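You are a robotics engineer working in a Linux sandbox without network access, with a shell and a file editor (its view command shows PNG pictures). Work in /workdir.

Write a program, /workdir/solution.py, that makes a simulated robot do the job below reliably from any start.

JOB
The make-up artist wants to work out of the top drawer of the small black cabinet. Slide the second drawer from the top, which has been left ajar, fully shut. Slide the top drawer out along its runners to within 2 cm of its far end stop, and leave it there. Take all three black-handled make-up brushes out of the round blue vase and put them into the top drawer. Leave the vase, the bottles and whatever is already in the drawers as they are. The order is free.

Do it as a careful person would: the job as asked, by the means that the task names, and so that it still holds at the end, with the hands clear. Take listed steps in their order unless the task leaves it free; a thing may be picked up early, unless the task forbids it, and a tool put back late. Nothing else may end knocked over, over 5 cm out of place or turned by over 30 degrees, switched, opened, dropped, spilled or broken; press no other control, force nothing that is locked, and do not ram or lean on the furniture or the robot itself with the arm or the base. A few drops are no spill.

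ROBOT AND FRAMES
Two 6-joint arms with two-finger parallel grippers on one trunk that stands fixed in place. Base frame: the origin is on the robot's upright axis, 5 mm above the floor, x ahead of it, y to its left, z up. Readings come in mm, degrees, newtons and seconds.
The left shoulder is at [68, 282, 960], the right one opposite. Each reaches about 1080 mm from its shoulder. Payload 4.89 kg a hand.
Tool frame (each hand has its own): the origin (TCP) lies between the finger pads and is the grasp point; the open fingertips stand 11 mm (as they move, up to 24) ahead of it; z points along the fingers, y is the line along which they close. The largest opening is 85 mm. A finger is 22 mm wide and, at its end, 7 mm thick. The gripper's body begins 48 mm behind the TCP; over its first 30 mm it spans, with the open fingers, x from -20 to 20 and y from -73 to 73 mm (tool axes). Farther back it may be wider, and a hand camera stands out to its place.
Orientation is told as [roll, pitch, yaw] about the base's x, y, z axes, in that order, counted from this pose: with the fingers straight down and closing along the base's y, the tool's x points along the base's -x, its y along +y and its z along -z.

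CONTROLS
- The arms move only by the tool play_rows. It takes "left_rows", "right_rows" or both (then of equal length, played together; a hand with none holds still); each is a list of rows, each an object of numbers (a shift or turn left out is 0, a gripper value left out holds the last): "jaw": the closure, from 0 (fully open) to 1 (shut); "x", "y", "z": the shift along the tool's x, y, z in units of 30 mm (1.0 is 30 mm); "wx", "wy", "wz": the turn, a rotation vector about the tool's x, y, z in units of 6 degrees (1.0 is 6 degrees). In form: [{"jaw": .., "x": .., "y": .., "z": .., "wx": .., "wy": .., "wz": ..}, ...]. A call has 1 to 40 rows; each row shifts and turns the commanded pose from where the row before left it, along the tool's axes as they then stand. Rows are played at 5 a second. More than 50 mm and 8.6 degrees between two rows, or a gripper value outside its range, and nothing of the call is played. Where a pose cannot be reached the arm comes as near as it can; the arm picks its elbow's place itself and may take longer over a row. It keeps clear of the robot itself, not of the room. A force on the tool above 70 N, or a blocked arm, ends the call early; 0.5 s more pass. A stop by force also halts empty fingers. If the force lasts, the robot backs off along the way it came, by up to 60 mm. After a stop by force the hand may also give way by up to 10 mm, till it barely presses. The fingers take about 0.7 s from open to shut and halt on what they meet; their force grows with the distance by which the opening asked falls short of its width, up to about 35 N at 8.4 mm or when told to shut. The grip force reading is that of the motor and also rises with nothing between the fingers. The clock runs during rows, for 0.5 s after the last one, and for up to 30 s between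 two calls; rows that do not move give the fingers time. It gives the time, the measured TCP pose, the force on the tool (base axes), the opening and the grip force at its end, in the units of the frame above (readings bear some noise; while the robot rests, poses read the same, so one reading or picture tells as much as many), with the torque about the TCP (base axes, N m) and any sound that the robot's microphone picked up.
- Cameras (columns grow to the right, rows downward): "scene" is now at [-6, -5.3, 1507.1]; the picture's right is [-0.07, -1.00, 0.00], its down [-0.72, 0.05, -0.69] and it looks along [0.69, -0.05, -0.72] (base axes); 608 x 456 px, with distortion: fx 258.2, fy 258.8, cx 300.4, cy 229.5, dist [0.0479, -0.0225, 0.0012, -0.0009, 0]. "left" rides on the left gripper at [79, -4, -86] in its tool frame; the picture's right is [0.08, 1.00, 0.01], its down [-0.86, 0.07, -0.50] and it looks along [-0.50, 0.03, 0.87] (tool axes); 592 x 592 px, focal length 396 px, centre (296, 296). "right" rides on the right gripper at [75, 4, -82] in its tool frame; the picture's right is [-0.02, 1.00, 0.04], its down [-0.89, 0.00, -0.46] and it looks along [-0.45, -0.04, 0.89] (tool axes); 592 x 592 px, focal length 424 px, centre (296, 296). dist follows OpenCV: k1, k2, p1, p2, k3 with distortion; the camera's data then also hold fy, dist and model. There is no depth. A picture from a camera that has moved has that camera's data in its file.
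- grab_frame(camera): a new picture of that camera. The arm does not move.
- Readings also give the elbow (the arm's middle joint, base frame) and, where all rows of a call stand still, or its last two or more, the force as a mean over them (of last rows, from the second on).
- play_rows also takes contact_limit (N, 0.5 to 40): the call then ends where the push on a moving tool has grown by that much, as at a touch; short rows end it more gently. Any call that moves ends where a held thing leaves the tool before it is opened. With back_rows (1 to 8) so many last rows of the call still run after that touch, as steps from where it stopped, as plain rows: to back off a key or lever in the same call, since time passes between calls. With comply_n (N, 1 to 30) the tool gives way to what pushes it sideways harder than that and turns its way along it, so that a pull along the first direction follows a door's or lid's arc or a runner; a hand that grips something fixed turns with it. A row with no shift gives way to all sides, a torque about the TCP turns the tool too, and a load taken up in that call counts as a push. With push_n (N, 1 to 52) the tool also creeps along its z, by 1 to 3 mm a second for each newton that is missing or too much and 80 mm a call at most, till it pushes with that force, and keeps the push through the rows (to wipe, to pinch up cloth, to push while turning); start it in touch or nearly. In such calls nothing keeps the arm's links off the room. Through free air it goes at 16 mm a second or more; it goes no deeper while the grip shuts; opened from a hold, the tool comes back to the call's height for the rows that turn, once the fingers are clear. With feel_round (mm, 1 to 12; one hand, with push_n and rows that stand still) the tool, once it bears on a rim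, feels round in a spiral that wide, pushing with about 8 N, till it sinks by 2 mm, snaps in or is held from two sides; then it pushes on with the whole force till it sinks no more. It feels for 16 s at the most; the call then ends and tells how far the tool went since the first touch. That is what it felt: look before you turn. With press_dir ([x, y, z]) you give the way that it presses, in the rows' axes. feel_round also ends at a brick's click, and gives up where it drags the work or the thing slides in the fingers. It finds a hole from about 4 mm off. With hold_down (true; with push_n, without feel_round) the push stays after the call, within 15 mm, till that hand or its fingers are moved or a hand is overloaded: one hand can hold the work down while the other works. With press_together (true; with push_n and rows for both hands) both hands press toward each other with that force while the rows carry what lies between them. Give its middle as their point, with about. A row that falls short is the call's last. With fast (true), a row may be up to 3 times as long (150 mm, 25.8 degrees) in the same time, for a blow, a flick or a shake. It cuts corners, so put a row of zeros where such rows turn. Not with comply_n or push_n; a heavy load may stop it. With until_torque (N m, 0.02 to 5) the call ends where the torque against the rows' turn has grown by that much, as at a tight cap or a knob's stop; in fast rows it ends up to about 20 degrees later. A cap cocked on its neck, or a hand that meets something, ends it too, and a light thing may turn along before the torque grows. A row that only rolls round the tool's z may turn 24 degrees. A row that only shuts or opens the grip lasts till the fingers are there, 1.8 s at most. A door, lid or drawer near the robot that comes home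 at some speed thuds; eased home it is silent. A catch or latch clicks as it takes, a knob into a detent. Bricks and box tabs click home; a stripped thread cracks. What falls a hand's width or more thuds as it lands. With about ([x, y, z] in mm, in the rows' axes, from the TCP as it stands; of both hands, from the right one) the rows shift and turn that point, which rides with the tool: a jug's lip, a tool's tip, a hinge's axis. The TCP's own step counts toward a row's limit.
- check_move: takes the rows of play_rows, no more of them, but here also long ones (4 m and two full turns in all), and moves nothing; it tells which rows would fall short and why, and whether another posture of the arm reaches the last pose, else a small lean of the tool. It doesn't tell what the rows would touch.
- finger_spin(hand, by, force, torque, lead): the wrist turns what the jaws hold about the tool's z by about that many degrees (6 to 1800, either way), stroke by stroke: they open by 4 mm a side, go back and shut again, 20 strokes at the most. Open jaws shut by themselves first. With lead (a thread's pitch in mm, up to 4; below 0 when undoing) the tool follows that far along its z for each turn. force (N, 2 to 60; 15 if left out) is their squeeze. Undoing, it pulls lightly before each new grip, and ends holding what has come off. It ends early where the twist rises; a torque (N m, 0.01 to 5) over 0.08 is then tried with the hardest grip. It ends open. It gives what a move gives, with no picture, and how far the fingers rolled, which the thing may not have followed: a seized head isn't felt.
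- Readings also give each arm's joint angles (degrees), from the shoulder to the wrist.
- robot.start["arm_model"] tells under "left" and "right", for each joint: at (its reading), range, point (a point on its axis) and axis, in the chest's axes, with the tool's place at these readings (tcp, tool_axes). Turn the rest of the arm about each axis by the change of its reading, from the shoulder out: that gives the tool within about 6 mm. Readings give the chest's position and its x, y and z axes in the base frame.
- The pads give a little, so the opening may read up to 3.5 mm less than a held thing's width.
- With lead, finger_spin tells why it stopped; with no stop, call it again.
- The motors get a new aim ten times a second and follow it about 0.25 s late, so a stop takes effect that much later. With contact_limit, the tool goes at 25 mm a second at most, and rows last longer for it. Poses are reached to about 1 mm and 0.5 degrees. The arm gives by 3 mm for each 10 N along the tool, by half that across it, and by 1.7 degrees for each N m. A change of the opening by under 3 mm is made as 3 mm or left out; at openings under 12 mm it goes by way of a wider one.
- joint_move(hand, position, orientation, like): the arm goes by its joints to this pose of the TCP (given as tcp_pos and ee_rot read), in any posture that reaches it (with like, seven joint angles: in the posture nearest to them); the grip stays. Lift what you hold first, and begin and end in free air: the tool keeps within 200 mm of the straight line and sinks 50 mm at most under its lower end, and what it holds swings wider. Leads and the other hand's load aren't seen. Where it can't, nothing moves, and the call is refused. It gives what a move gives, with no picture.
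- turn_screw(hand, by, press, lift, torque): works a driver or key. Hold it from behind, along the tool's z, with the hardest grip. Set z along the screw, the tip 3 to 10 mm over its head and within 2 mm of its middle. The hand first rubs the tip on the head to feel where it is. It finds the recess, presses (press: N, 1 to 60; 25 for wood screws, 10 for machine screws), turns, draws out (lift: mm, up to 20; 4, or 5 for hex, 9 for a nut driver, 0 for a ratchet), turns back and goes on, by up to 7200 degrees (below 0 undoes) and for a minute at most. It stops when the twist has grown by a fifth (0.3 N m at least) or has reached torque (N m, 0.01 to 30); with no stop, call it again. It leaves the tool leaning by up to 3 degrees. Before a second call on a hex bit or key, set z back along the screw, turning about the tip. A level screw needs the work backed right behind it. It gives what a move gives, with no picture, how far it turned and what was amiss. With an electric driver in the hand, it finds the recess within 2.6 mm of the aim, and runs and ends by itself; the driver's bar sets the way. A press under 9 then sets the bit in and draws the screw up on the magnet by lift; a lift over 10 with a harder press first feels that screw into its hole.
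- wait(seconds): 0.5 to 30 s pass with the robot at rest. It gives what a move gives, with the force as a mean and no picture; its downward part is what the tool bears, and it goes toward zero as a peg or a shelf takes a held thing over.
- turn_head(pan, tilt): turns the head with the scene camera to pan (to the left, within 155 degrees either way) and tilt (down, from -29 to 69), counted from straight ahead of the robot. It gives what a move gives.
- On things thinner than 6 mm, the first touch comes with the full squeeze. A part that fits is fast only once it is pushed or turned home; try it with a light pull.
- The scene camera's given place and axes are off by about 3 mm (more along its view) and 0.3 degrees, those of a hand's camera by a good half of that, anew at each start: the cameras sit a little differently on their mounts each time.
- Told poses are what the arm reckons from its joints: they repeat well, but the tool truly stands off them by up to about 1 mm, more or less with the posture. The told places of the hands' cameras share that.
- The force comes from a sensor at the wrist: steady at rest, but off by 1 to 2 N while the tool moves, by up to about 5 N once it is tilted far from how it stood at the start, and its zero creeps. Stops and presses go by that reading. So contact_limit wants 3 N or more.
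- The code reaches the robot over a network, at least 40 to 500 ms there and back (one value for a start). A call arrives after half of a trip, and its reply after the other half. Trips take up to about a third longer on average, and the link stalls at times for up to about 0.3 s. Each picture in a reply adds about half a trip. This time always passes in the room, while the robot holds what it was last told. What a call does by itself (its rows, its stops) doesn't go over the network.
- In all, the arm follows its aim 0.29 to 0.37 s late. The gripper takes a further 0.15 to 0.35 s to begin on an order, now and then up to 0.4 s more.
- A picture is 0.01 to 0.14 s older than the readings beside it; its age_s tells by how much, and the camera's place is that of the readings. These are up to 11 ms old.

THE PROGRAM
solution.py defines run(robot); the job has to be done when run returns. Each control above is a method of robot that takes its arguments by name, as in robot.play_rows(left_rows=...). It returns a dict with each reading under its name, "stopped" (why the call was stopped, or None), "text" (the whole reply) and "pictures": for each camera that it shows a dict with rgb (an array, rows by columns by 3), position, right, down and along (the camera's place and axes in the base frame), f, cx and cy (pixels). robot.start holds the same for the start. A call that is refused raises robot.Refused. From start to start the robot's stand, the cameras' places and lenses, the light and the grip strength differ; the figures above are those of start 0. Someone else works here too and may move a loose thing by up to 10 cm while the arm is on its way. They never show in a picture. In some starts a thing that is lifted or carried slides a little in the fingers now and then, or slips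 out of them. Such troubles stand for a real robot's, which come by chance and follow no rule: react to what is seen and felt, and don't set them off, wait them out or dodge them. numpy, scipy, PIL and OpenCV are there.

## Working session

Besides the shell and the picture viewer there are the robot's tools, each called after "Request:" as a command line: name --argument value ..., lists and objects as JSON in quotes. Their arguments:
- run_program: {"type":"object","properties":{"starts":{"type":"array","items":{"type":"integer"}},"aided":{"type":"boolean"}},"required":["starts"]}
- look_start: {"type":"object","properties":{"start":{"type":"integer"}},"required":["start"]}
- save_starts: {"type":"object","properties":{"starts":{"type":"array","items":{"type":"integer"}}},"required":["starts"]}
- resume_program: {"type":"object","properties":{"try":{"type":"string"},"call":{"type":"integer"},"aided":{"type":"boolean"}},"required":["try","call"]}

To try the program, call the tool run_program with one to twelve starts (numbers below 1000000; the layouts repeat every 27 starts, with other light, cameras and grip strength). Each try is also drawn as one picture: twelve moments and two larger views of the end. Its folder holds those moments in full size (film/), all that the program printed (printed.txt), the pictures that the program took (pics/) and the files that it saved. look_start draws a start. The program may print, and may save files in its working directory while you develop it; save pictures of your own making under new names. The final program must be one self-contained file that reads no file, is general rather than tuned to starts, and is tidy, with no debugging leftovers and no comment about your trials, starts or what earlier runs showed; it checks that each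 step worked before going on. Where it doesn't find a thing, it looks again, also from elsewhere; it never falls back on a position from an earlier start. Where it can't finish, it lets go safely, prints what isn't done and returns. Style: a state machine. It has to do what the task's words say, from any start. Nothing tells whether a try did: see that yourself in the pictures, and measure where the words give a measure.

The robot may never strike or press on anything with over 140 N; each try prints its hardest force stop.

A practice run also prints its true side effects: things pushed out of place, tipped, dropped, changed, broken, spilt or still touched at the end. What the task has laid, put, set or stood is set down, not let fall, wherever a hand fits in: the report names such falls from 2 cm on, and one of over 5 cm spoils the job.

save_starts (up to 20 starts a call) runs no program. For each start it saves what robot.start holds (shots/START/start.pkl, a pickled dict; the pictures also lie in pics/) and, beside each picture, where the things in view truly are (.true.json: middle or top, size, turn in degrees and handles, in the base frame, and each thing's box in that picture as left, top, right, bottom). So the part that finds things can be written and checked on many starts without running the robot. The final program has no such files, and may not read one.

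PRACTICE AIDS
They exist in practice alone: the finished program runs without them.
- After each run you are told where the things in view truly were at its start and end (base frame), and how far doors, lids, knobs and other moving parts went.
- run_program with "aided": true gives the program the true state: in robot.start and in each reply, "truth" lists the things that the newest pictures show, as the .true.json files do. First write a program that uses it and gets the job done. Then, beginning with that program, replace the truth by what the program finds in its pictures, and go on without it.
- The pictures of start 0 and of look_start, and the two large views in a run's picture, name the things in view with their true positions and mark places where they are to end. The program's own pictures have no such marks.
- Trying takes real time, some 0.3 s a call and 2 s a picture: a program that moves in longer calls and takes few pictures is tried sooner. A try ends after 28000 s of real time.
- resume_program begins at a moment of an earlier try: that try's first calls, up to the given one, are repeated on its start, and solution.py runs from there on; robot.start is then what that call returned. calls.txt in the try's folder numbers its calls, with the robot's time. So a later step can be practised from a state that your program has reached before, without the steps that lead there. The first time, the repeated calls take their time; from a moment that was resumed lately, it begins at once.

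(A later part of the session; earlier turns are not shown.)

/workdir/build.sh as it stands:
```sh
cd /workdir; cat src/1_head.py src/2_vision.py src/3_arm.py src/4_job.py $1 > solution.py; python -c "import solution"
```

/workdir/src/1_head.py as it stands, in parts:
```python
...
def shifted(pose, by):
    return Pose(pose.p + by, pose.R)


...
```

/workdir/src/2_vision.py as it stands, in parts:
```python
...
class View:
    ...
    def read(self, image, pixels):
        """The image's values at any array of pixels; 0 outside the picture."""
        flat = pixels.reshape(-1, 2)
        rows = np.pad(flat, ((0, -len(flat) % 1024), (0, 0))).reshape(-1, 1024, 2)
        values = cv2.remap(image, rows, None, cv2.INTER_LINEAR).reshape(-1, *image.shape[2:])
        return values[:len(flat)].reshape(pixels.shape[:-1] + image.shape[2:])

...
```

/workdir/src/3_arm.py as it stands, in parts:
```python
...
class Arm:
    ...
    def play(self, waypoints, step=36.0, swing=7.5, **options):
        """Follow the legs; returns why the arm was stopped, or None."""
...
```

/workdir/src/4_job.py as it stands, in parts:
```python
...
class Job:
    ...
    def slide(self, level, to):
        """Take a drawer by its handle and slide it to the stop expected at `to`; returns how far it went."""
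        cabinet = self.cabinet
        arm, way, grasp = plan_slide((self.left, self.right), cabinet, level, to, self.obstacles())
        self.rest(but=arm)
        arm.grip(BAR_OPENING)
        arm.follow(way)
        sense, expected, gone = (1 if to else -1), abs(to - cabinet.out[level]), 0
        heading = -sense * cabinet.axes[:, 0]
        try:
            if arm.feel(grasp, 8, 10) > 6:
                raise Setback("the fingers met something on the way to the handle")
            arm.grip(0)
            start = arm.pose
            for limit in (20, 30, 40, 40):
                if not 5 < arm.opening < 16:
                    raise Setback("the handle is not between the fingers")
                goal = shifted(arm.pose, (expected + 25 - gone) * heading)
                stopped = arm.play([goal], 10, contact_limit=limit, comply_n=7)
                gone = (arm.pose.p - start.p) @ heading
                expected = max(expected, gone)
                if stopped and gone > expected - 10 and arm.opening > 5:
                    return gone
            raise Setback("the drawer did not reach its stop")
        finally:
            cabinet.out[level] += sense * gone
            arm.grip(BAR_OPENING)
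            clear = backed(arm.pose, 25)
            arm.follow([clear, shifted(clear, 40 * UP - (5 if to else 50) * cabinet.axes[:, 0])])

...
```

Request:
run_program --starts '[31,32]'

```text
start 31: the program ran to its end; ended at 337 s after 257 calls; force stops 0; side effects: none; picture: runs/011_start31/film.png
truly, at the start (base frame, mm): black cabinet second drawer middle [685.0, 215.0, 520.0], slid to 137.7 (shut 0.0, open 300.0); black cabinet top drawer middle [822.0, 231.0, 709.0], slid to 0.0 (shut 0.0, open 300.0); make-up brush middle [754.0, 87.0, 934.0], turned -164.0 degrees; make-up brush middle [789.0, 102.0, 934.0], turned 53.0 degrees; make-up brush middle [790.0, 68.0, 934.0], turned -38.0 degrees; smoothing lotion bottle middle [730.0, 285.0, 964.0], turned 68.0 degrees; mousse bottle middle [715.0, 37.0, 918.0], turned -35.0 degrees; scalp tonic bottle middle [797.0, 203.0, 933.0], turned -23.0 degrees; hair rinse bottle middle [950.0, 316.0, 996.0], turned 124.0 degrees; texture lotion bottle middle [877.0, 158.0, 980.0], turned -21.0 degrees; globe vase middle [776.0, 85.0, 896.0], turned -6.0 degrees; gloss serum bottle middle [932.0, 207.0, 956.0], turned 31.0 degrees; volume lotion bottle middle [866.0, 75.0, 985.0], turned -3.0 degrees
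truly, at the end (base frame, mm): black cabinet second drawer middle [822.0, 231.0, 520.0], slid to 0.0 (shut 0.0, open 300.0); black cabinet top drawer middle [526.0, 195.0, 709.0], slid to 298.5 (shut 0.0, open 300.0); inside of the black cabinet top drawer top [593.0, 204.0, 656.0], turned 7.0 degrees; make-up brush middle [452.0, 289.0, 663.0], turned 35.0 degrees; make-up brush middle [526.0, 176.0, 663.0], turned 51.0 degrees; smoothing lotion bottle middle [730.0, 285.0, 964.0], turned 68.0 degrees
truly, parts that move: black cabinet second drawer slides from 0 (shut) to 300 (open) mm: 137.7 at the start, 0 to 138.2 on the way, 0 at the end; black cabinet top drawer slides from 0 (shut) to 300 (open) mm: 0 at the start, 0 to 300 on the way, 298.5 at the end; black cabinet third drawer slides from 0 (shut) to 300 (open) mm: 0 at the start, 0 to 0 on the way, 0 at the end

start 32: the program ran to its end; ended at 356 s after 254 calls; force stops 0; side effects: none; picture: runs/011_start32/film.png
truly, at the start (base frame, mm): black cabinet second drawer middle [689.0, 139.0, 537.0], slid to 128.1 (shut 0.0, open 300.0); black cabinet top drawer middle [817.0, 143.0, 726.0], slid to 0.0 (shut 0.0, open 300.0); make-up brush middle [737.0, -6.0, 951.0], turned -170.0 degrees; make-up brush middle [766.0, 19.0, 951.0], turned 64.0 degrees; make-up brush middle [773.0, -19.0, 951.0], turned -50.0 degrees; mousse bottle middle [693.0, -37.0, 936.0], turned -66.0 degrees; smoothing lotion bottle middle [721.0, 190.0, 982.0], turned 152.0 degrees; globe vase middle [759.0, -2.0, 913.0], turned 10.0 degrees; scalp tonic bottle middle [743.0, 119.0, 952.0], turned -60.0 degrees
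truly, at the end (base frame, mm): black cabinet second drawer middle [816.0, 143.0, 537.0], slid to 0.1 (shut 0.0, open 300.0); black cabinet top drawer middle [518.0, 133.0, 726.0], slid to 299.0 (shut 0.0, open 300.0); make-up brush middle [514.0, 156.0, 680.0], turned -165.0 degrees; inside of the black cabinet top drawer top [585.0, 136.0, 673.0], turned 2.0 degrees; make-up brush middle [519.0, 79.0, 680.0], turned 46.0 degrees; smoothing lotion bottle middle [721.0, 190.0, 982.0], turned 152.0 degrees
truly, parts that move: black cabinet second drawer slides from 0 (shut) to 300 (open) mm: 128.1 at the start, 0.1 to 128.7 on the way, 0.1 at the end; black cabinet top drawer slides from 0 (shut) to 300 (open) mm: 0 at the start, 0 to 300 on the way, 299 at the end; black cabinet third drawer slides from 0 (shut) to 300 (open) mm: 0 at the start, 0 to 0 on the way, 0 at the end
```

```bash
cd /workdir && for s in 31 32; do sed 's/ *$//' runs/011_start$s/printed.txt | cut -c1-260; done; wc -l src/*
```

```text
> locate 24.4 cpu1 [632.9 209.9 758.7] 6.6 [  0. 138.   0.] None [ 2.2  1.5 -2.4] [-2.4 -0.2  1. ]
   stop 43.3 20 [624.8, 209.9, 578.2] [0.9, 1.7, 1.4] 9.6
   SOUND 43.3 thud
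> shut_second 51.7 cpu0 [632.9 209.9 758.7] 6.6 [0. 0. 0.] None
   stop 72.3 20 [326.7, 173.3, 767.5] [10.8, -1.5, -4.0] 9.6
> open_top 81.9 cpu0 [632.9 209.9 758.7] 6.6 [299.6   0.    0. ] 303.6320644730639
> survey_drawer 93.8 cpu1 [592.  205.2 657.7] laid
> survey_vase 128.0 cpu8 [789.7  68.1 934.2] [789.4 102.8 933.8] [754.1  87.4 933.9]
> survey_top 128.0 cpu13 [776.   84.9 859.7] [797 203 146] [715  37 117] [866  75 250] [876 158 241] [729 285 209] [950 317 273] [933 207 192] [936  94 151] [1106  175  314] [990 133 151]
> pick 154.4 cpu3 right [789.7  68.1 934.2] head 88 tilt 64 gap [13.4] 11.3
   stop 171.8 4 [500.3, 198.2, 682.9] [-0.3, 0.2, 0.0] 11.3
   short 11.7
> lay 176.5 cpu2
> survey_drawer 190.2 cpu1 [591.4 203.4 657.7] laid [526.2 176.2 663.6]
> survey_vase 205.6 cpu1 [789.4 102.9 934. ] [754.7  85.6 934. ]
> pick 223.7 cpu1 right [754.7  85.6 934. ] head -49 tilt 62 gap [12.9] 11.3
   stop 237.3 4 [474.9, 121.3, 684.4] [1.0, -0.4, 0.9] 10.8
   short 13.2
> lay 241.9 cpu0
> survey_drawer 252.5 cpu1 [591.6 203.2 657.7] laid [466.7  89.8 665.2] [526.3 176.  663.7]
> survey_vase 266.4 cpu1 [789.6 102.6 934.1]
> pick 284.8 cpu1 right [789.6 102.6 934.1] head -19 tilt 72 gap [14.9] 11.3
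   stop 299.0 4 [471.1, 266.7, 683.4] [0.3, 0.2, 0.9] 11.3
   short 13.1
> lay 303.9 cpu1
> survey_drawer 315.2 cpu1 [592.4 203.6 657.7] laid [467.2  90.1 664.2] [452.2 288.6 664.5] [526.7 176.5 664. ]
> survey_vase 330.6 cpu1
> check_top 336.5 cpu0
> park 336.5 cpu0
Done.

> locate 26.8 cpu1 [625.9 139.1 775.5] 1.8 [  0. 130.   0.] None [ 1.7 -1.3  1.6] [-0.2 -0.2  0.2]
   stop 46.3 20 [616.7, 139.0, 594.9] [16.7, 0.3, -1.1] 9.6
   SOUND 46.3 thud
> shut_second 55.7 cpu0 [625.9 139.1 775.5] 1.8 [0. 0. 0.] None
   stop 65.4 20 [616.7, 139.4, 784.5] [4.0, -1.9, -1.7] 9.6
   stop 78.5 30 [317.2, 129.2, 784.5] [-1.0, -2.7, 3.3] 9.6
> open_top 85.3 cpu0 [625.9 139.1 775.5] 1.8 [300.3   0.    0. ] 297.2663731117646
> survey_drawer 97.9 cpu1 [583.4 135.3 674.5] laid
> survey_vase 134.3 cpu8 [766.5  19.  950.7] [773.6 -18.6 950.8] [737.5  -5.9 950.8]
> survey_top 134.3 cpu13 [759.   -2.5 876.5] [693 -36 118] [743 118 150] [846  -6 236] [848 115 237] [721 189 210] [1060  122  287] [986 253 248] [974  33 142] [967 129 204] [903   1 149]
> pick 160.9 cpu3 right [773.6 -18.6 950.8] head 81 tilt 66 gap [13.8] 11.2
   stop 180.8 4 [493.5, 99.5, 699.8] [-0.5, -1.2, 1.7] 11.2
   short 11.8
> lay 186.0 cpu2
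> survey_drawer 200.2 cpu1 [584.9 135.3 674.5] laid [523.8  83.2 679.6]
> survey_vase 215.6 cpu1 [767.1  18.7 950.5] [737.7  -5.9 951. ]
> pick 234.5 cpu1 right [737.7  -5.9 951. ] head 120 tilt 57 gap [8.] 10.8
   stop 249.5 4 [506.4, 185.3, 699.8] [-0.9, -0.8, 1.7] 10.8
   short 11.9
> lay 254.7 cpu1
> survey_drawer 270.7 cpu1 [584.8 135.3 674.5] laid [514.6 155.7 681.3] [523.4  83.5 680.4]
> survey_vase 286.1 cpu1 [766.5  18.7 950.6]
> pick 303.8 cpu1 right [766.5  18.7 950.6] head 62 tilt 51 gap [14.1] 11.2
   stop 318.2 4 [460.0, 63.1, 699.9] [-1.0, 0.6, 3.3] 11.2
   short 11.9
> lay 323.4 cpu1
> survey_drawer 335.5 cpu1 [584.7 135.2 674.5] laid [516.2 156.3 681.3] [443.6  33.2 681.8] [519.2  78.1 681.3]
> survey_vase 350.9 cpu1
> check_top 356.0 cpu0
> park 356.0 cpu0
Done.

  268 src/1_head.py
  337 src/2_vision.py
  308 src/3_arm.py
  300 src/4_job.py
 1213 total
```

View /workdir/runs/011_start31/film.png

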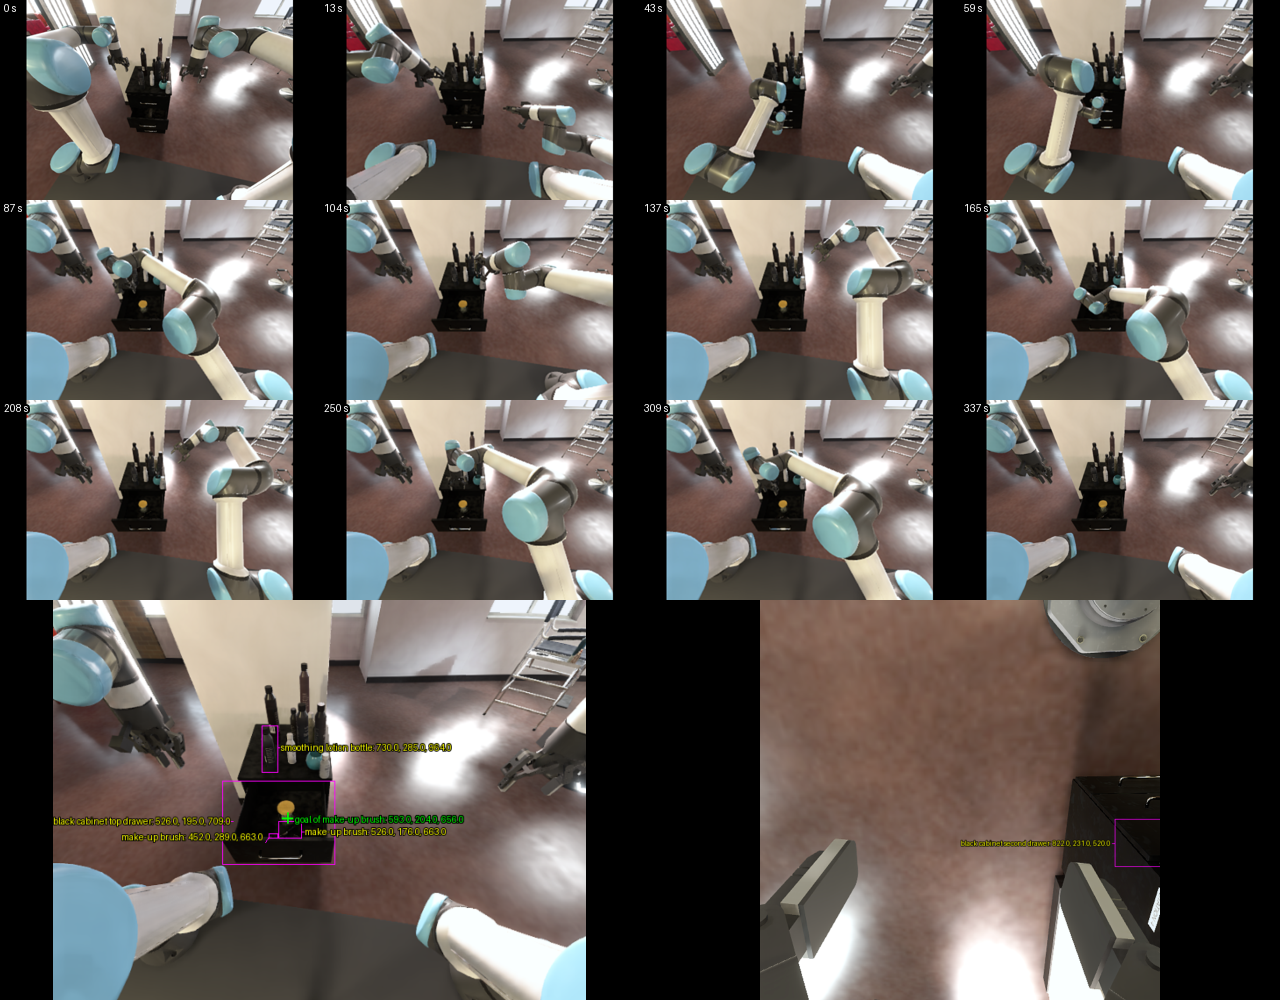

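```bash
cd /workdir && python - <<'E'
s=open('src/4_job.py').read()
s=s.replace('''                goal = shifted(arm.pose, (expected + 25 - gone) * heading)
                stopped = arm.play([goal], 10, contact_limit=limit, comply_n=7)
''','''                eased = [by for by in np.arange(2, expected - gone + 24, 2) if not 6 < by < expected - gone - 10]
                stopped = arm.play([shifted(arm.pose, by * heading) for by in eased], 16,
                                   contact_limit=limit, comply_n=7)
''')
open('src/4_job.py','w').write(s)
E
sh build.sh dev/trace.py
cat > dev/sum.sh <<'E'
cd /workdir/runs; for d in $1*; do echo "== $d: $(grep -v '^>\|^   stop [0-9.]* [0-9]* .*[0-9] *$\|^   short\|^ *$' $d/printed.txt | cut -c1-220 | tr '\n' '|') gaps $(grep -o 'gap \[[-0-9.]*' $d/printed.txt | cut -c6- | tr '\n' ' ') short $(grep '^   short' $d/printed.txt | cut -c10- | tr '\n' ' ') limits $(grep '^   stop' $d/printed.txt | awk '{printf "%s ",$3}')"; done
E
```

```text
(no output)
```

Request:
run_program --starts '[54,55,56,57,60,61,62,63,64,65,66,67]'

```text
start 54: the program ran to its end; ended at 154 s after 103 calls; force stops 0; side effects: none; picture: runs/012_start54/film.png
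truly, at the start (base frame, mm): black cabinet second drawer middle [778.0, 124.0, 523.0], slid to 96.2 (shut 0.0, open 300.0); black cabinet top drawer middle [875.0, 121.0, 712.0], slid to 0.0 (shut 0.0, open 300.0); make-up brush middle [783.0, -17.0, 938.0], turned -174.0 degrees; make-up brush middle [814.0, 5.0, 938.0], turned 66.0 degrees; make-up brush middle [818.0, -33.0, 938.0], turned -54.0 degrees; mousse bottle middle [737.0, -35.0, 924.0], turned -42.0 degrees; smoothing lotion bottle middle [829.0, 252.0, 958.0], turned 86.0 degrees; scalp tonic bottle middle [829.0, 112.0, 934.0], turned -52.0 degrees; globe vase middle [805.0, -15.0, 899.0], turned 6.0 degrees; volume lotion bottle middle [895.0, -40.0, 983.0], turned -12.0 degrees
truly, at the end (base frame, mm): black cabinet second drawer middle [874.0, 121.0, 523.0], slid to 0.1 (shut 0.0, open 300.0); black cabinet top drawer middle [874.0, 121.0, 712.0], slid to 0.1 (shut 0.0, open 300.0); make-up brush middle [783.0, -17.0, 938.0], turned -174.0 degrees; make-up brush middle [814.0, 5.0, 938.0], turned 66.0 degrees; make-up brush middle [818.0, -33.0, 938.0], turned -54.0 degrees
truly, parts that move: black cabinet second drawer slides from 0 (shut) to 300 (open) mm: 96.2 at the start, 0.1 to 96.7 on the way, 0.1 at the end; black cabinet top drawer slides from 0 (shut) to 300 (open) mm: 0 at the start, 0 to 0.6 on the way, 0.1 at the end; black cabinet third drawer slides from 0 (shut) to 300 (open) mm: 0 at the start, 0 to 0 on the way, 0 at the end

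start 55: the program ran to its end; ended at 380 s after 247 calls; force stops 0; side effects: none; picture: runs/012_start55/film.png
truly, at the start (base frame, mm): black cabinet second drawer middle [777.0, 137.0, 526.0], slid to 97.4 (shut 0.0, open 300.0); black cabinet top drawer middle [874.0, 144.0, 715.0], slid to 0.0 (shut 0.0, open 300.0); make-up brush middle [800.0, -3.0, 941.0], turned -174.0 degrees; make-up brush middle [832.0, 19.0, 941.0], turned 66.0 degrees; make-up brush middle [835.0, -19.0, 941.0], turned -46.0 degrees; smoothing lotion bottle middle [775.0, 280.0, 964.0], turned 137.0 degrees; mousse bottle middle [752.0, -25.0, 926.0], turned -36.0 degrees; scalp tonic bottle middle [816.0, 131.0, 943.0], turned -50.0 degrees; gloss serum bottle middle [934.0, 162.0, 975.0], turned 50.0 degrees; globe vase middle [823.0, -1.0, 902.0], turned 6.0 degrees
truly, at the end (base frame, mm): black cabinet second drawer middle [874.0, 144.0, 526.0], slid to -0.0 (shut 0.0, open 300.0); black cabinet top drawer middle [577.0, 124.0, 715.0], slid to 298.0 (shut 0.0, open 300.0); make-up brush middle [574.0, 145.0, 670.0], turned -162.0 degrees; inside of the black cabinet top drawer top [645.0, 129.0, 663.0], turned 4.0 degrees; make-up brush middle [530.0, 101.0, 670.0], turned -162.0 degrees
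truly, parts that move: black cabinet second drawer slides from 0 (shut) to 300 (open) mm: 97.4 at the start, -0 to 98.2 on the way, -0 at the end; black cabinet top drawer slides from 0 (shut) to 300 (open) mm: 0 at the start, 0 to 300 on the way, 298 at the end; black cabinet third drawer slides from 0 (shut) to 300 (open) mm: 0 at the start, 0 to 0 on the way, 0 at the end

start 56: the program ran to its end; ended at 336 s after 242 calls; force stops 0; side effects: none; picture: runs/012_start56/film.png
truly, at the start (base frame, mm): black cabinet second drawer middle [742.0, 6.0, 535.0], slid to 127.3 (shut 0.0, open 300.0); black cabinet top drawer middle [869.0, -7.0, 725.0], slid to 0.0 (shut 0.0, open 300.0); make-up brush middle [769.0, -141.0, 950.0], turned 167.0 degrees; make-up brush middle [806.0, -130.0, 950.0], turned 47.0 degrees; make-up brush middle [797.0, -167.0, 950.0], turned -73.0 degrees; mousse bottle middle [719.0, -152.0, 932.0], turned -46.0 degrees; smoothing lotion bottle middle [857.0, 97.0, 971.0], turned 144.0 degrees; globe vase middle [791.0, -146.0, 911.0], turned -13.0 degrees; scalp tonic bottle middle [786.0, -39.0, 950.0], turned -75.0 degrees; volume lotion bottle middle [876.0, -169.0, 994.0], turned -16.0 degrees; gloss serum bottle middle [907.0, -16.0, 987.0], turned 64.0 degrees
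truly, at the end (base frame, mm): black cabinet second drawer middle [868.0, -7.0, 535.0], slid to 0.0 (shut 0.0, open 300.0); black cabinet top drawer middle [572.0, 25.0, 725.0], slid to 298.1 (shut 0.0, open 300.0); make-up brush middle [564.0, -52.0, 679.0], turned -97.0 degrees; inside of the black cabinet top drawer top [639.0, 17.0, 672.0], turned -6.0 degrees; make-up brush middle [498.0, 35.0, 679.0], turned -143.0 degrees; make-up brush middle [559.0, 29.0, 679.0], turned 4.0 degrees
truly, parts that move: black cabinet second drawer slides from 0 (shut) to 300 (open) mm: 127.3 at the start, 0 to 127.6 on the way, 0 at the end; black cabinet top drawer slides from 0 (shut) to 300 (open) mm: 0 at the start, 0 to 300 on the way, 298.1 at the end; black cabinet third drawer slides from 0 (shut) to 300 (open) mm: 0 at the start, 0 to 0 on the way, 0 at the end

start 57: the program ran to its end; ended at 396 s after 276 calls; force stops 0; side effects: none; picture: runs/012_start57/film.png
truly, at the start (base frame, mm): black cabinet second drawer middle [760.0, 150.0, 524.0], slid to 138.9 (shut 0.0, open 300.0); black cabinet top drawer middle [899.0, 155.0, 713.0], slid to 0.0 (shut 0.0, open 300.0); make-up brush middle [820.0, 1.0, 939.0], turned 179.0 degrees; make-up brush middle [853.0, 19.0, 939.0], turned 59.0 degrees; make-up brush middle [852.0, -19.0, 939.0], turned -61.0 degrees; smoothing lotion bottle middle [844.0, 292.0, 971.0], turned 143.0 degrees; scalp tonic bottle middle [827.0, 116.0, 938.0], turned 4.0 degrees; mousse bottle middle [781.0, 45.0, 927.0], turned -58.0 degrees; texture lotion bottle middle [948.0, 107.0, 987.0], turned -17.0 degrees; gloss serum bottle middle [980.0, 175.0, 972.0], turned 70.0 degrees
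truly, at the end (base frame, mm): black cabinet second drawer middle [899.0, 155.0, 524.0], slid to 0.0 (shut 0.0, open 300.0); black cabinet top drawer middle [599.0, 144.0, 713.0], slid to 299.5 (shut 0.0, open 300.0); inside of the black cabinet top drawer top [667.0, 147.0, 661.0], turned 2.0 degrees; make-up brush middle [659.0, 68.0, 668.0], turned -81.0 degrees; make-up brush middle [567.0, 221.0, 668.0], turned -132.0 degrees
truly, parts that move: black cabinet second drawer slides from 0 (shut) to 300 (open) mm: 138.9 at the start, 0 to 139.7 on the way, 0 at the end; black cabinet top drawer slides from 0 (shut) to 300 (open) mm: 0 at the start, 0 to 300 on the way, 299.5 at the end; black cabinet third drawer slides from 0 (shut) to 300 (open) mm: 0 at the start, 0 to 0 on the way, 0 at the end

start 60: the program ran to its end; ended at 376 s after 273 calls; force stops 0; side effects: none; picture: runs/012_start60/film.png
truly, at the start (base frame, mm): black cabinet second drawer middle [711.0, 164.0, 523.0], slid to 103.6 (shut 0.0, open 300.0); black cabinet top drawer middle [814.0, 174.0, 712.0], slid to 0.0 (shut 0.0, open 300.0); make-up brush middle [747.0, 18.0, 937.0], turned -167.0 degrees; make-up brush middle [776.0, 44.0, 937.0], turned 73.0 degrees; make-up brush middle [784.0, 7.0, 937.0], turned -47.0 degrees; smoothing lotion bottle middle [703.0, 275.0, 968.0], turned 73.0 degrees; mousse bottle middle [698.0, 2.0, 924.0], turned -34.0 degrees; scalp tonic bottle middle [719.0, 124.0, 936.0], turned -33.0 degrees; globe vase middle [769.0, 23.0, 899.0], turned 13.0 degrees; texture lotion bottle middle [830.0, 147.0, 982.0], turned 20.0 degrees
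truly, at the end (base frame, mm): black cabinet second drawer middle [814.0, 174.0, 523.0], slid to 0.0 (shut 0.0, open 300.0); black cabinet top drawer middle [516.0, 144.0, 712.0], slid to 299.7 (shut 0.0, open 300.0); inside of the black cabinet top drawer top [583.0, 151.0, 659.0], turned 6.0 degrees; make-up brush middle [455.0, 35.0, 666.0], turned 158.0 degrees; make-up brush middle [501.0, 141.0, 666.0], turned 21.0 degrees; smoothing lotion bottle middle [703.0, 275.0, 968.0], turned 73.0 degrees
truly, parts that move: black cabinet second drawer slides from 0 (shut) to 300 (open) mm: 103.6 at the start, -0 to 103.7 on the way, 0 at the end; black cabinet top drawer slides from 0 (shut) to 300 (open) mm: 0 at the start, 0 to 300 on the way, 299.7 at the end; black cabinet third drawer slides from 0 (shut) to 300 (open) mm: 0 at the start, 0 to 0 on the way, 0 at the end

start 61: the program ran to its end; ended at 316 s after 241 calls; force stops 0; side effects: none; picture: runs/012_start61/film.png
truly, at the start (base frame, mm): black cabinet second drawer middle [730.0, 35.0, 520.0], slid to 113.1 (shut 0.0, open 300.0); black cabinet top drawer middle [842.0, 27.0, 709.0], slid to 0.0 (shut 0.0, open 300.0); make-up brush middle [750.0, -113.0, 935.0], turned -173.0 degrees; make-up brush middle [781.0, -91.0, 935.0], turned 67.0 degrees; make-up brush middle [785.0, -128.0, 935.0], turned -53.0 degrees; smoothing lotion bottle middle [744.0, 134.0, 964.0], turned 41.0 degrees; scalp tonic bottle middle [784.0, 28.0, 931.0], turned -12.0 degrees; mousse bottle middle [698.0, -123.0, 923.0], turned -44.0 degrees; gloss serum bottle middle [909.0, 52.0, 968.0], turned -22.0 degrees; globe vase middle [772.0, -111.0, 896.0], turned 7.0 degrees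; volume lotion bottle middle [855.0, -134.0, 987.0], turned -14.0 degrees; texture lotion bottle middle [867.0, -48.0, 974.0], turned -2.0 degrees
truly, at the end (base frame, mm): black cabinet second drawer middle [842.0, 27.0, 520.0], slid to 0.0 (shut 0.0, open 300.0); black cabinet top drawer middle [544.0, 49.0, 709.0], slid to 299.1 (shut 0.0, open 300.0); make-up brush middle [552.0, -31.0, 664.0], turned -95.0 degrees; inside of the black cabinet top drawer top [612.0, 44.0, 657.0], turned -4.0 degrees; make-up brush middle [529.0, 53.0, 664.0], turned 163.0 degrees
truly, parts that move: black cabinet second drawer slides from 0 (shut) to 300 (open) mm: 113.1 at the start, -0 to 113.5 on the way, 0 at the end; black cabinet top drawer slides from 0 (shut) to 300 (open) mm: 0 at the start, 0 to 300 on the way, 299.1 at the end; black cabinet third drawer slides from 0 (shut) to 300 (open) mm: 0 at the start, 0 to 0 on the way, 0 at the end

start 62: the program ran to its end; ended at 387 s after 289 calls; force stops 0; side effects: none; picture: runs/012_start62/film.png
truly, at the start (base frame, mm): black cabinet second drawer middle [740.0, 117.0, 536.0], slid to 106.5 (shut 0.0, open 300.0); black cabinet top drawer middle [847.0, 121.0, 725.0], slid to 0.0 (shut 0.0, open 300.0); make-up brush middle [768.0, -32.0, 950.0], turned 162.0 degrees; make-up brush middle [801.0, -12.0, 950.0], turned 62.0 degrees; make-up brush middle [802.0, -50.0, 950.0], turned -67.0 degrees; mousse bottle middle [719.0, -44.0, 939.0], turned -38.0 degrees; globe vase middle [790.0, -31.0, 912.0], turned 2.0 degrees; volume lotion bottle middle [877.0, -38.0, 996.0], turned -8.0 degrees; texture lotion bottle middle [850.0, 48.0, 990.0], turned 12.0 degrees;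 smoothing lotion bottle middle [803.0, 198.0, 978.0], turned 87.0 degrees; scalp tonic bottle middle [837.0, 126.0, 948.0], turned -27.0 degrees
truly, at the end (base frame, mm): black cabinet second drawer middle [847.0, 121.0, 536.0], slid to 0.0 (shut 0.0, open 300.0); black cabinet top drawer middle [548.0, 111.0, 725.0], slid to 298.8 (shut 0.0, open 300.0); make-up brush middle [487.0, 69.0, 679.0], turned -150.0 degrees; inside of the black cabinet top drawer top [616.0, 113.0, 672.0], turned 2.0 degrees; make-up brush middle [472.0, 210.0, 679.0], turned 30.0 degrees; make-up brush middle [531.0, 71.0, 679.0], turned 59.0 degrees
truly, parts that move: black cabinet second drawer slides from 0 (shut) to 300 (open) mm: 106.5 at the start, 0 to 107.2 on the way, 0 at the end; black cabinet top drawer slides from 0 (shut) to 300 (open) mm: 0 at the start, 0 to 300 on the way, 298.8 at the end; black cabinet third drawer slides from 0 (shut) to 300 (open) mm: 0 at the start, 0 to 0 on the way, 0 at the end

start 63: the program ran to its end; ended at 405 s after 278 calls; force stops 0; side effects: none; picture: runs/012_start63/film.png
truly, at the start (base frame, mm): black cabinet second drawer middle [720.0, 127.0, 531.0], slid to 98.1 (shut 0.0, open 300.0); black cabinet top drawer middle [818.0, 134.0, 721.0], slid to 0.0 (shut 0.0, open 300.0); make-up brush middle [747.0, -23.0, 946.0], turned -179.0 degrees; make-up brush middle [774.0, 5.0, 946.0], turned 76.0 degrees; make-up brush middle [784.0, -32.0, 946.0], turned -44.0 degrees; mousse bottle middle [698.0, -36.0, 937.0], turned -36.0 degrees; smoothing lotion bottle middle [788.0, 222.0, 978.0], turned 44.0 degrees; globe vase middle [769.0, -16.0, 907.0], turned 16.0 degrees; volume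 lotion bottle middle [855.0, -24.0, 986.0], turned -6.0 degrees; scalp tonic bottle middle [786.0, 119.0, 945.0], turned -51.0 degrees; texture lotion bottle middle [860.0, 108.0, 991.0], turned 26.0 degrees
truly, at the end (base frame, mm): black cabinet second drawer middle [818.0, 134.0, 531.0], slid to 0.0 (shut 0.0, open 300.0); black cabinet top drawer middle [520.0, 111.0, 721.0], slid to 299.1 (shut 0.0, open 300.0); make-up brush middle [527.0, 190.0, 675.0], turned -86.0 degrees; inside of the black cabinet top drawer top [587.0, 116.0, 668.0], turned 4.0 degrees; make-up brush middle [504.0, 111.0, 675.0], turned 19.0 degrees
truly, parts that move: black cabinet second drawer slides from 0 (shut) to 300 (open) mm: 98.1 at the start, -0 to 98.2 on the way, 0 at the end; black cabinet top drawer slides from 0 (shut) to 300 (open) mm: 0 at the start, 0 to 300 on the way, 299.1 at the end; black cabinet third drawer slides from 0 (shut) to 300 (open) mm: 0 at the start, 0 to 0 on the way, 0 at the end

start 64: the program ran to its end; ended at 336 s after 241 calls; force stops 0; side effects: none; picture: runs/012_start64/film.png
truly, at the start (base frame, mm): black cabinet second drawer middle [738.0, 111.0, 525.0], slid to 108.2 (shut 0.0, open 300.0); black cabinet top drawer middle [847.0, 112.0, 715.0], slid to 0.0 (shut 0.0, open 300.0); make-up brush middle [767.0, -51.0, 940.0], turned -163.0 degrees; make-up brush middle [793.0, -23.0, 940.0], turned 76.0 degrees; make-up brush middle [804.0, -60.0, 940.0], turned -43.0 degrees; smoothing lotion bottle middle [761.0, 186.0, 971.0], turned 43.0 degrees; scalp tonic bottle middle [803.0, 121.0, 942.0], turned -44.0 degrees; mousse bottle middle [721.0, -5.0, 924.0], turned -42.0 degrees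; globe vase middle [788.0, -45.0, 901.0], turned 17.0 degrees; texture lotion bottle middle [901.0, 40.0, 986.0], turned 28.0 degrees; hair rinse bottle middle [965.0, 168.0, 998.0], turned 106.0 degrees; volume lotion bottle middle [874.0, -47.0, 988.0], turned -9.0 degrees
truly, at the end (base frame, mm): black cabinet second drawer middle [847.0, 112.0, 525.0], slid to 0.0 (shut 0.0, open 300.0); black cabinet top drawer middle [547.0, 108.0, 715.0], slid to 299.3 (shut 0.0, open 300.0); make-up brush middle [571.0, 189.0, 669.0], turned -89.0 degrees; inside of the black cabinet top drawer top [615.0, 109.0, 662.0], turned 1.0 degrees; make-up brush middle [549.0, 12.0, 669.0], turned -122.0 degrees; make-up brush middle [527.0, 111.0, 669.0], turned 14.0 degrees
truly, parts that move: black cabinet second drawer slides from 0 (shut) to 300 (open) mm: 108.2 at the start, -0 to 108.6 on the way, 0 at the end; black cabinet top drawer slides from 0 (shut) to 300 (open) mm: 0 at the start, 0 to 300 on the way, 299.3 at the end; black cabinet third drawer slides from 0 (shut) to 300 (open) mm: 0 at the start, 0 to 0 on the way, 0 at the end

start 65: the program ran to its end; ended at 446 s after 306 calls; force stops 0; side effects: none; picture: runs/012_start65/film.png
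truly, at the start (base frame, mm): black cabinet second drawer middle [692.0, 24.0, 529.0], slid to 132.6 (shut 0.0, open 300.0); black cabinet top drawer middle [825.0, 14.0, 718.0], slid to 0.0 (shut 0.0, open 300.0); make-up brush middle [733.0, -131.0, 944.0], turned 165.0 degrees; make-up brush middle [770.0, -121.0, 944.0], turned 45.0 degrees; make-up brush middle [760.0, -158.0, 944.0], turned -75.0 degrees; smoothing lotion bottle middle [823.0, 147.0, 976.0], turned 64.0 degrees; mousse bottle middle [683.0, -94.0, 929.0], turned -75.0 degrees; scalp tonic bottle middle [749.0, 18.0, 944.0], turned -53.0 degrees; globe vase middle [754.0, -137.0, 905.0], turned -15.0 degrees; volume lotion bottle middle [838.0, -147.0, 986.0], turned -14.0 degrees; texture lotion bottle middle [828.0, -47.0, 979.0], turned 0.0 degrees; tea tree lotion bottle middle [908.0, -123.0, 938.0], turned 12.0 degrees; gloss serum bottle middle [922.0, 26.0, 978.0], turned 16.0 degrees; hair primer bottle middle [975.0, -174.0, 945.0], turned -7.0 degrees
truly, at the end (base frame, mm): black cabinet second drawer middle [825.0, 14.0, 529.0], slid to 0.0 (shut 0.0, open 300.0); black cabinet top drawer middle [526.0, 35.0, 718.0], slid to 299.6 (shut 0.0, open 300.0); make-up brush middle [560.0, 114.0, 673.0], turned -94.0 degrees; inside of the black cabinet top drawer top [593.0, 31.0, 665.0], turned -4.0 degrees; make-up brush middle [577.0, -48.0, 673.0], turned 115.0 degrees; make-up brush middle [506.0, 37.0, 673.0], turned -164.0 degrees
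truly, parts that move: black cabinet second drawer slides from 0 (shut) to 300 (open) mm: 132.6 at the start, -0 to 132.9 on the way, 0 at the end; black cabinet top drawer slides from 0 (shut) to 300 (open) mm: 0 at the start, 0 to 300 on the way, 299.6 at the end; black cabinet third drawer slides from 0 (shut) to 300 (open) mm: 0 at the start, 0 to 0 on the way, 0 at the end

start 66: the program ran to its end; ended at 383 s after 275 calls; force stops 0; side effects: none; picture: runs/012_start66/film.png
truly, at the start (base frame, mm): black cabinet second drawer middle [691.0, 147.0, 533.0], slid to 138.1 (shut 0.0, open 300.0); black cabinet top drawer middle [829.0, 147.0, 723.0], slid to 0.0 (shut 0.0, open 300.0); make-up brush middle [744.0, 8.0, 948.0], turned -179.0 degrees; make-up brush middle [777.0, 28.0, 948.0], turned 49.0 degrees; make-up brush middle [778.0, -10.0, 948.0], turned -59.0 degrees; smoothing lotion bottle middle [777.0, 272.0, 975.0], turned 40.0 degrees; scalp tonic bottle middle [748.0, 128.0, 949.0], turned -14.0 degrees; mousse bottle middle [718.0, -48.0, 935.0], turned -28.0 degrees; gloss serum bottle middle [906.0, 131.0, 983.0], turned 43.0 degrees; texture lotion bottle middle [868.0, 66.0, 993.0], turned 5.0 degrees; globe vase middle [766.0, 8.0, 909.0], turned 1.0 degrees; volume lotion bottle middle [854.0, -13.0, 986.0], turned -10.0 degrees
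truly, at the end (base frame, mm): black cabinet second drawer middle [829.0, 147.0, 533.0], slid to 0.1 (shut 0.0, open 300.0); black cabinet top drawer middle [529.0, 147.0, 723.0], slid to 299.4 (shut 0.0, open 300.0); make-up brush middle [475.0, 132.0, 677.0], turned 34.0 degrees; inside of the black cabinet top drawer top [597.0, 147.0, 670.0], turned 0.0 degrees; make-up brush middle [509.0, 190.0, 677.0], turned 177.0 degrees
truly, parts that move: black cabinet second drawer slides from 0 (shut) to 300 (open) mm: 138.1 at the start, 0.1 to 138.5 on the way, 0.1 at the end; black cabinet top drawer slides from 0 (shut) to 300 (open) mm: 0 at the start, 0 to 300 on the way, 299.4 at the end; black cabinet third drawer slides from 0 (shut) to 300 (open) mm: 0 at the start, 0 to 0 on the way, 0 at the end

start 67: the program ran to its end; ended at 447 s after 307 calls; force stops 0; side effects: none; picture: runs/012_start67/film.png
truly, at the start (base frame, mm): black cabinet second drawer middle [728.0, 126.0, 522.0], slid to 142.1 (shut 0.0, open 300.0); black cabinet top drawer middle [870.0, 120.0, 711.0], slid to 0.0 (shut 0.0, open 300.0); make-up brush middle [779.0, -26.0, 937.0], turned 177.0 degrees; make-up brush middle [813.0, -9.0, 937.0], turned 57.0 degrees; make-up brush middle [811.0, -47.0, 937.0], turned -63.0 degrees; mousse bottle middle [729.0, -34.0, 926.0], turned -43.0 degrees; smoothing lotion bottle middle [776.0, 267.0, 965.0], turned 69.0 degrees; globe vase middle [801.0, -27.0, 898.0], turned -3.0 degrees; volume lotion bottle middle [906.0, -51.0, 974.0], turned 12.0 degrees; scalp tonic bottle middle [844.0, 114.0, 941.0], turned -45.0 degrees; texture lotion bottle middle [911.0, 42.0, 976.0], turned -38.0 degrees
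truly, at the end (base frame, mm): black cabinet second drawer middle [870.0, 120.0, 522.0], slid to 0.0 (shut 0.0, open 300.0); black cabinet top drawer middle [571.0, 133.0, 711.0], slid to 299.0 (shut 0.0, open 300.0); make-up brush middle [602.0, 221.0, 666.0], turned -94.0 degrees; inside of the black cabinet top drawer top [638.0, 130.0, 658.0], turned -3.0 degrees; make-up brush middle [580.0, 58.0, 666.0], turned 100.0 degrees; make-up brush middle [570.0, 137.0, 666.0], turned 12.0 degrees
truly, parts that move: black cabinet second drawer slides from 0 (shut) to 300 (open) mm: 142.1 at the start, 0 to 142.1 on the way, 0 at the end; black cabinet top drawer slides from 0 (shut) to 300 (open) mm: 0 at the start, 0 to 300 on the way, 299 at the end; black cabinet third drawer slides from 0 (shut) to 300 (open) mm: 0 at the start, 0 to 0 on the way, 0 at the end
```

```bash
cd /workdir && sh dev/sum.sh 012
```

```text
== 012_start54:    SOUND 46.5 thud|   SOUND 71.9 thud|open_top: the drawer did not reach its stop|   SOUND 96.4 thud|open_top: the drawer did not reach its stop|   SOUND 119.5 thud|open_top: the drawer did not reach its stop|   SOUND 146.3 thud|open_top: the drawer did not reach its stop|Not done: the top drawer is not fully open; 3 of the brushes not seen in the top drawer| gaps  short  limits 20 20 30 40 40 20 30 40 40 20 30 40 40 20 30 40 40 
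== 012_start55:    SOUND 50.4 thud|Done.| gaps 14. 9.2 14.6  short 12.7 12.8 12.7  limits 20 20 4 4 4 
== 012_start56:    SOUND 46.2 thud|Done.| gaps 14.3 10.8 14.8  short 12.2 14.3 12.2  limits 20 20 4 4 4 
== 012_start57: survey_top: things on the top are not where they were seen|Done.| gaps 12.9 13.6 12.9  short 12.9 16.4 12.8  limits 20 20 4 4 4 
== 012_start60: survey_top: things on the top are not where they were seen|Done.| gaps 12.9 1.9 0.3  short 13.2 3.8 11.3  limits 20 20 4 4 4 
== 012_start61: Done.| gaps 12.8 8.6 13.1  short 10.7 13.8 10.7  limits 20 20 4 4 4 
== 012_start62: survey_top: things on the top are not where they were seen|Done.| gaps 15.4 5.4 15.7  short 13.0 13.6 14.4  limits 20 20 4 4 4 
== 012_start63: survey_top: things on the top are not where they were seen|Done.| gaps 12.6 6.6 12.  short 11.3 11.4 11.2  limits 20 20 4 4 4 
== 012_start64: Done.| gaps 13.7 14.3 13.4  short 11.6 11.8 11.8  limits 20 20 4 4 4 
== 012_start65: survey_top: things on the top are not where they were seen|survey_top: things on the top are not where they were seen|Done.| gaps 14.1 14.1 13.6  short 11.5 12.9 12.5  limits 20 20 4 4 4 
== 012_start66:    SOUND 43.2 thud|open_top: the drawer did not reach its stop|open_top: the drawer did not reach its stop|Done.| gaps 13.1 15.3 14.4  short 13.8 17.4 12.5  limits 20 20 30 40 40 20 30 40 40 20 30 40 40 4 4 4 
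== 012_start67: search: a brush is neither in the vase, nor in the drawer, nor on the top|Done.| gaps 13.5 7.9 12.2  short 11.3 12.2 11.4  limits 20 20 4 4 4 
```

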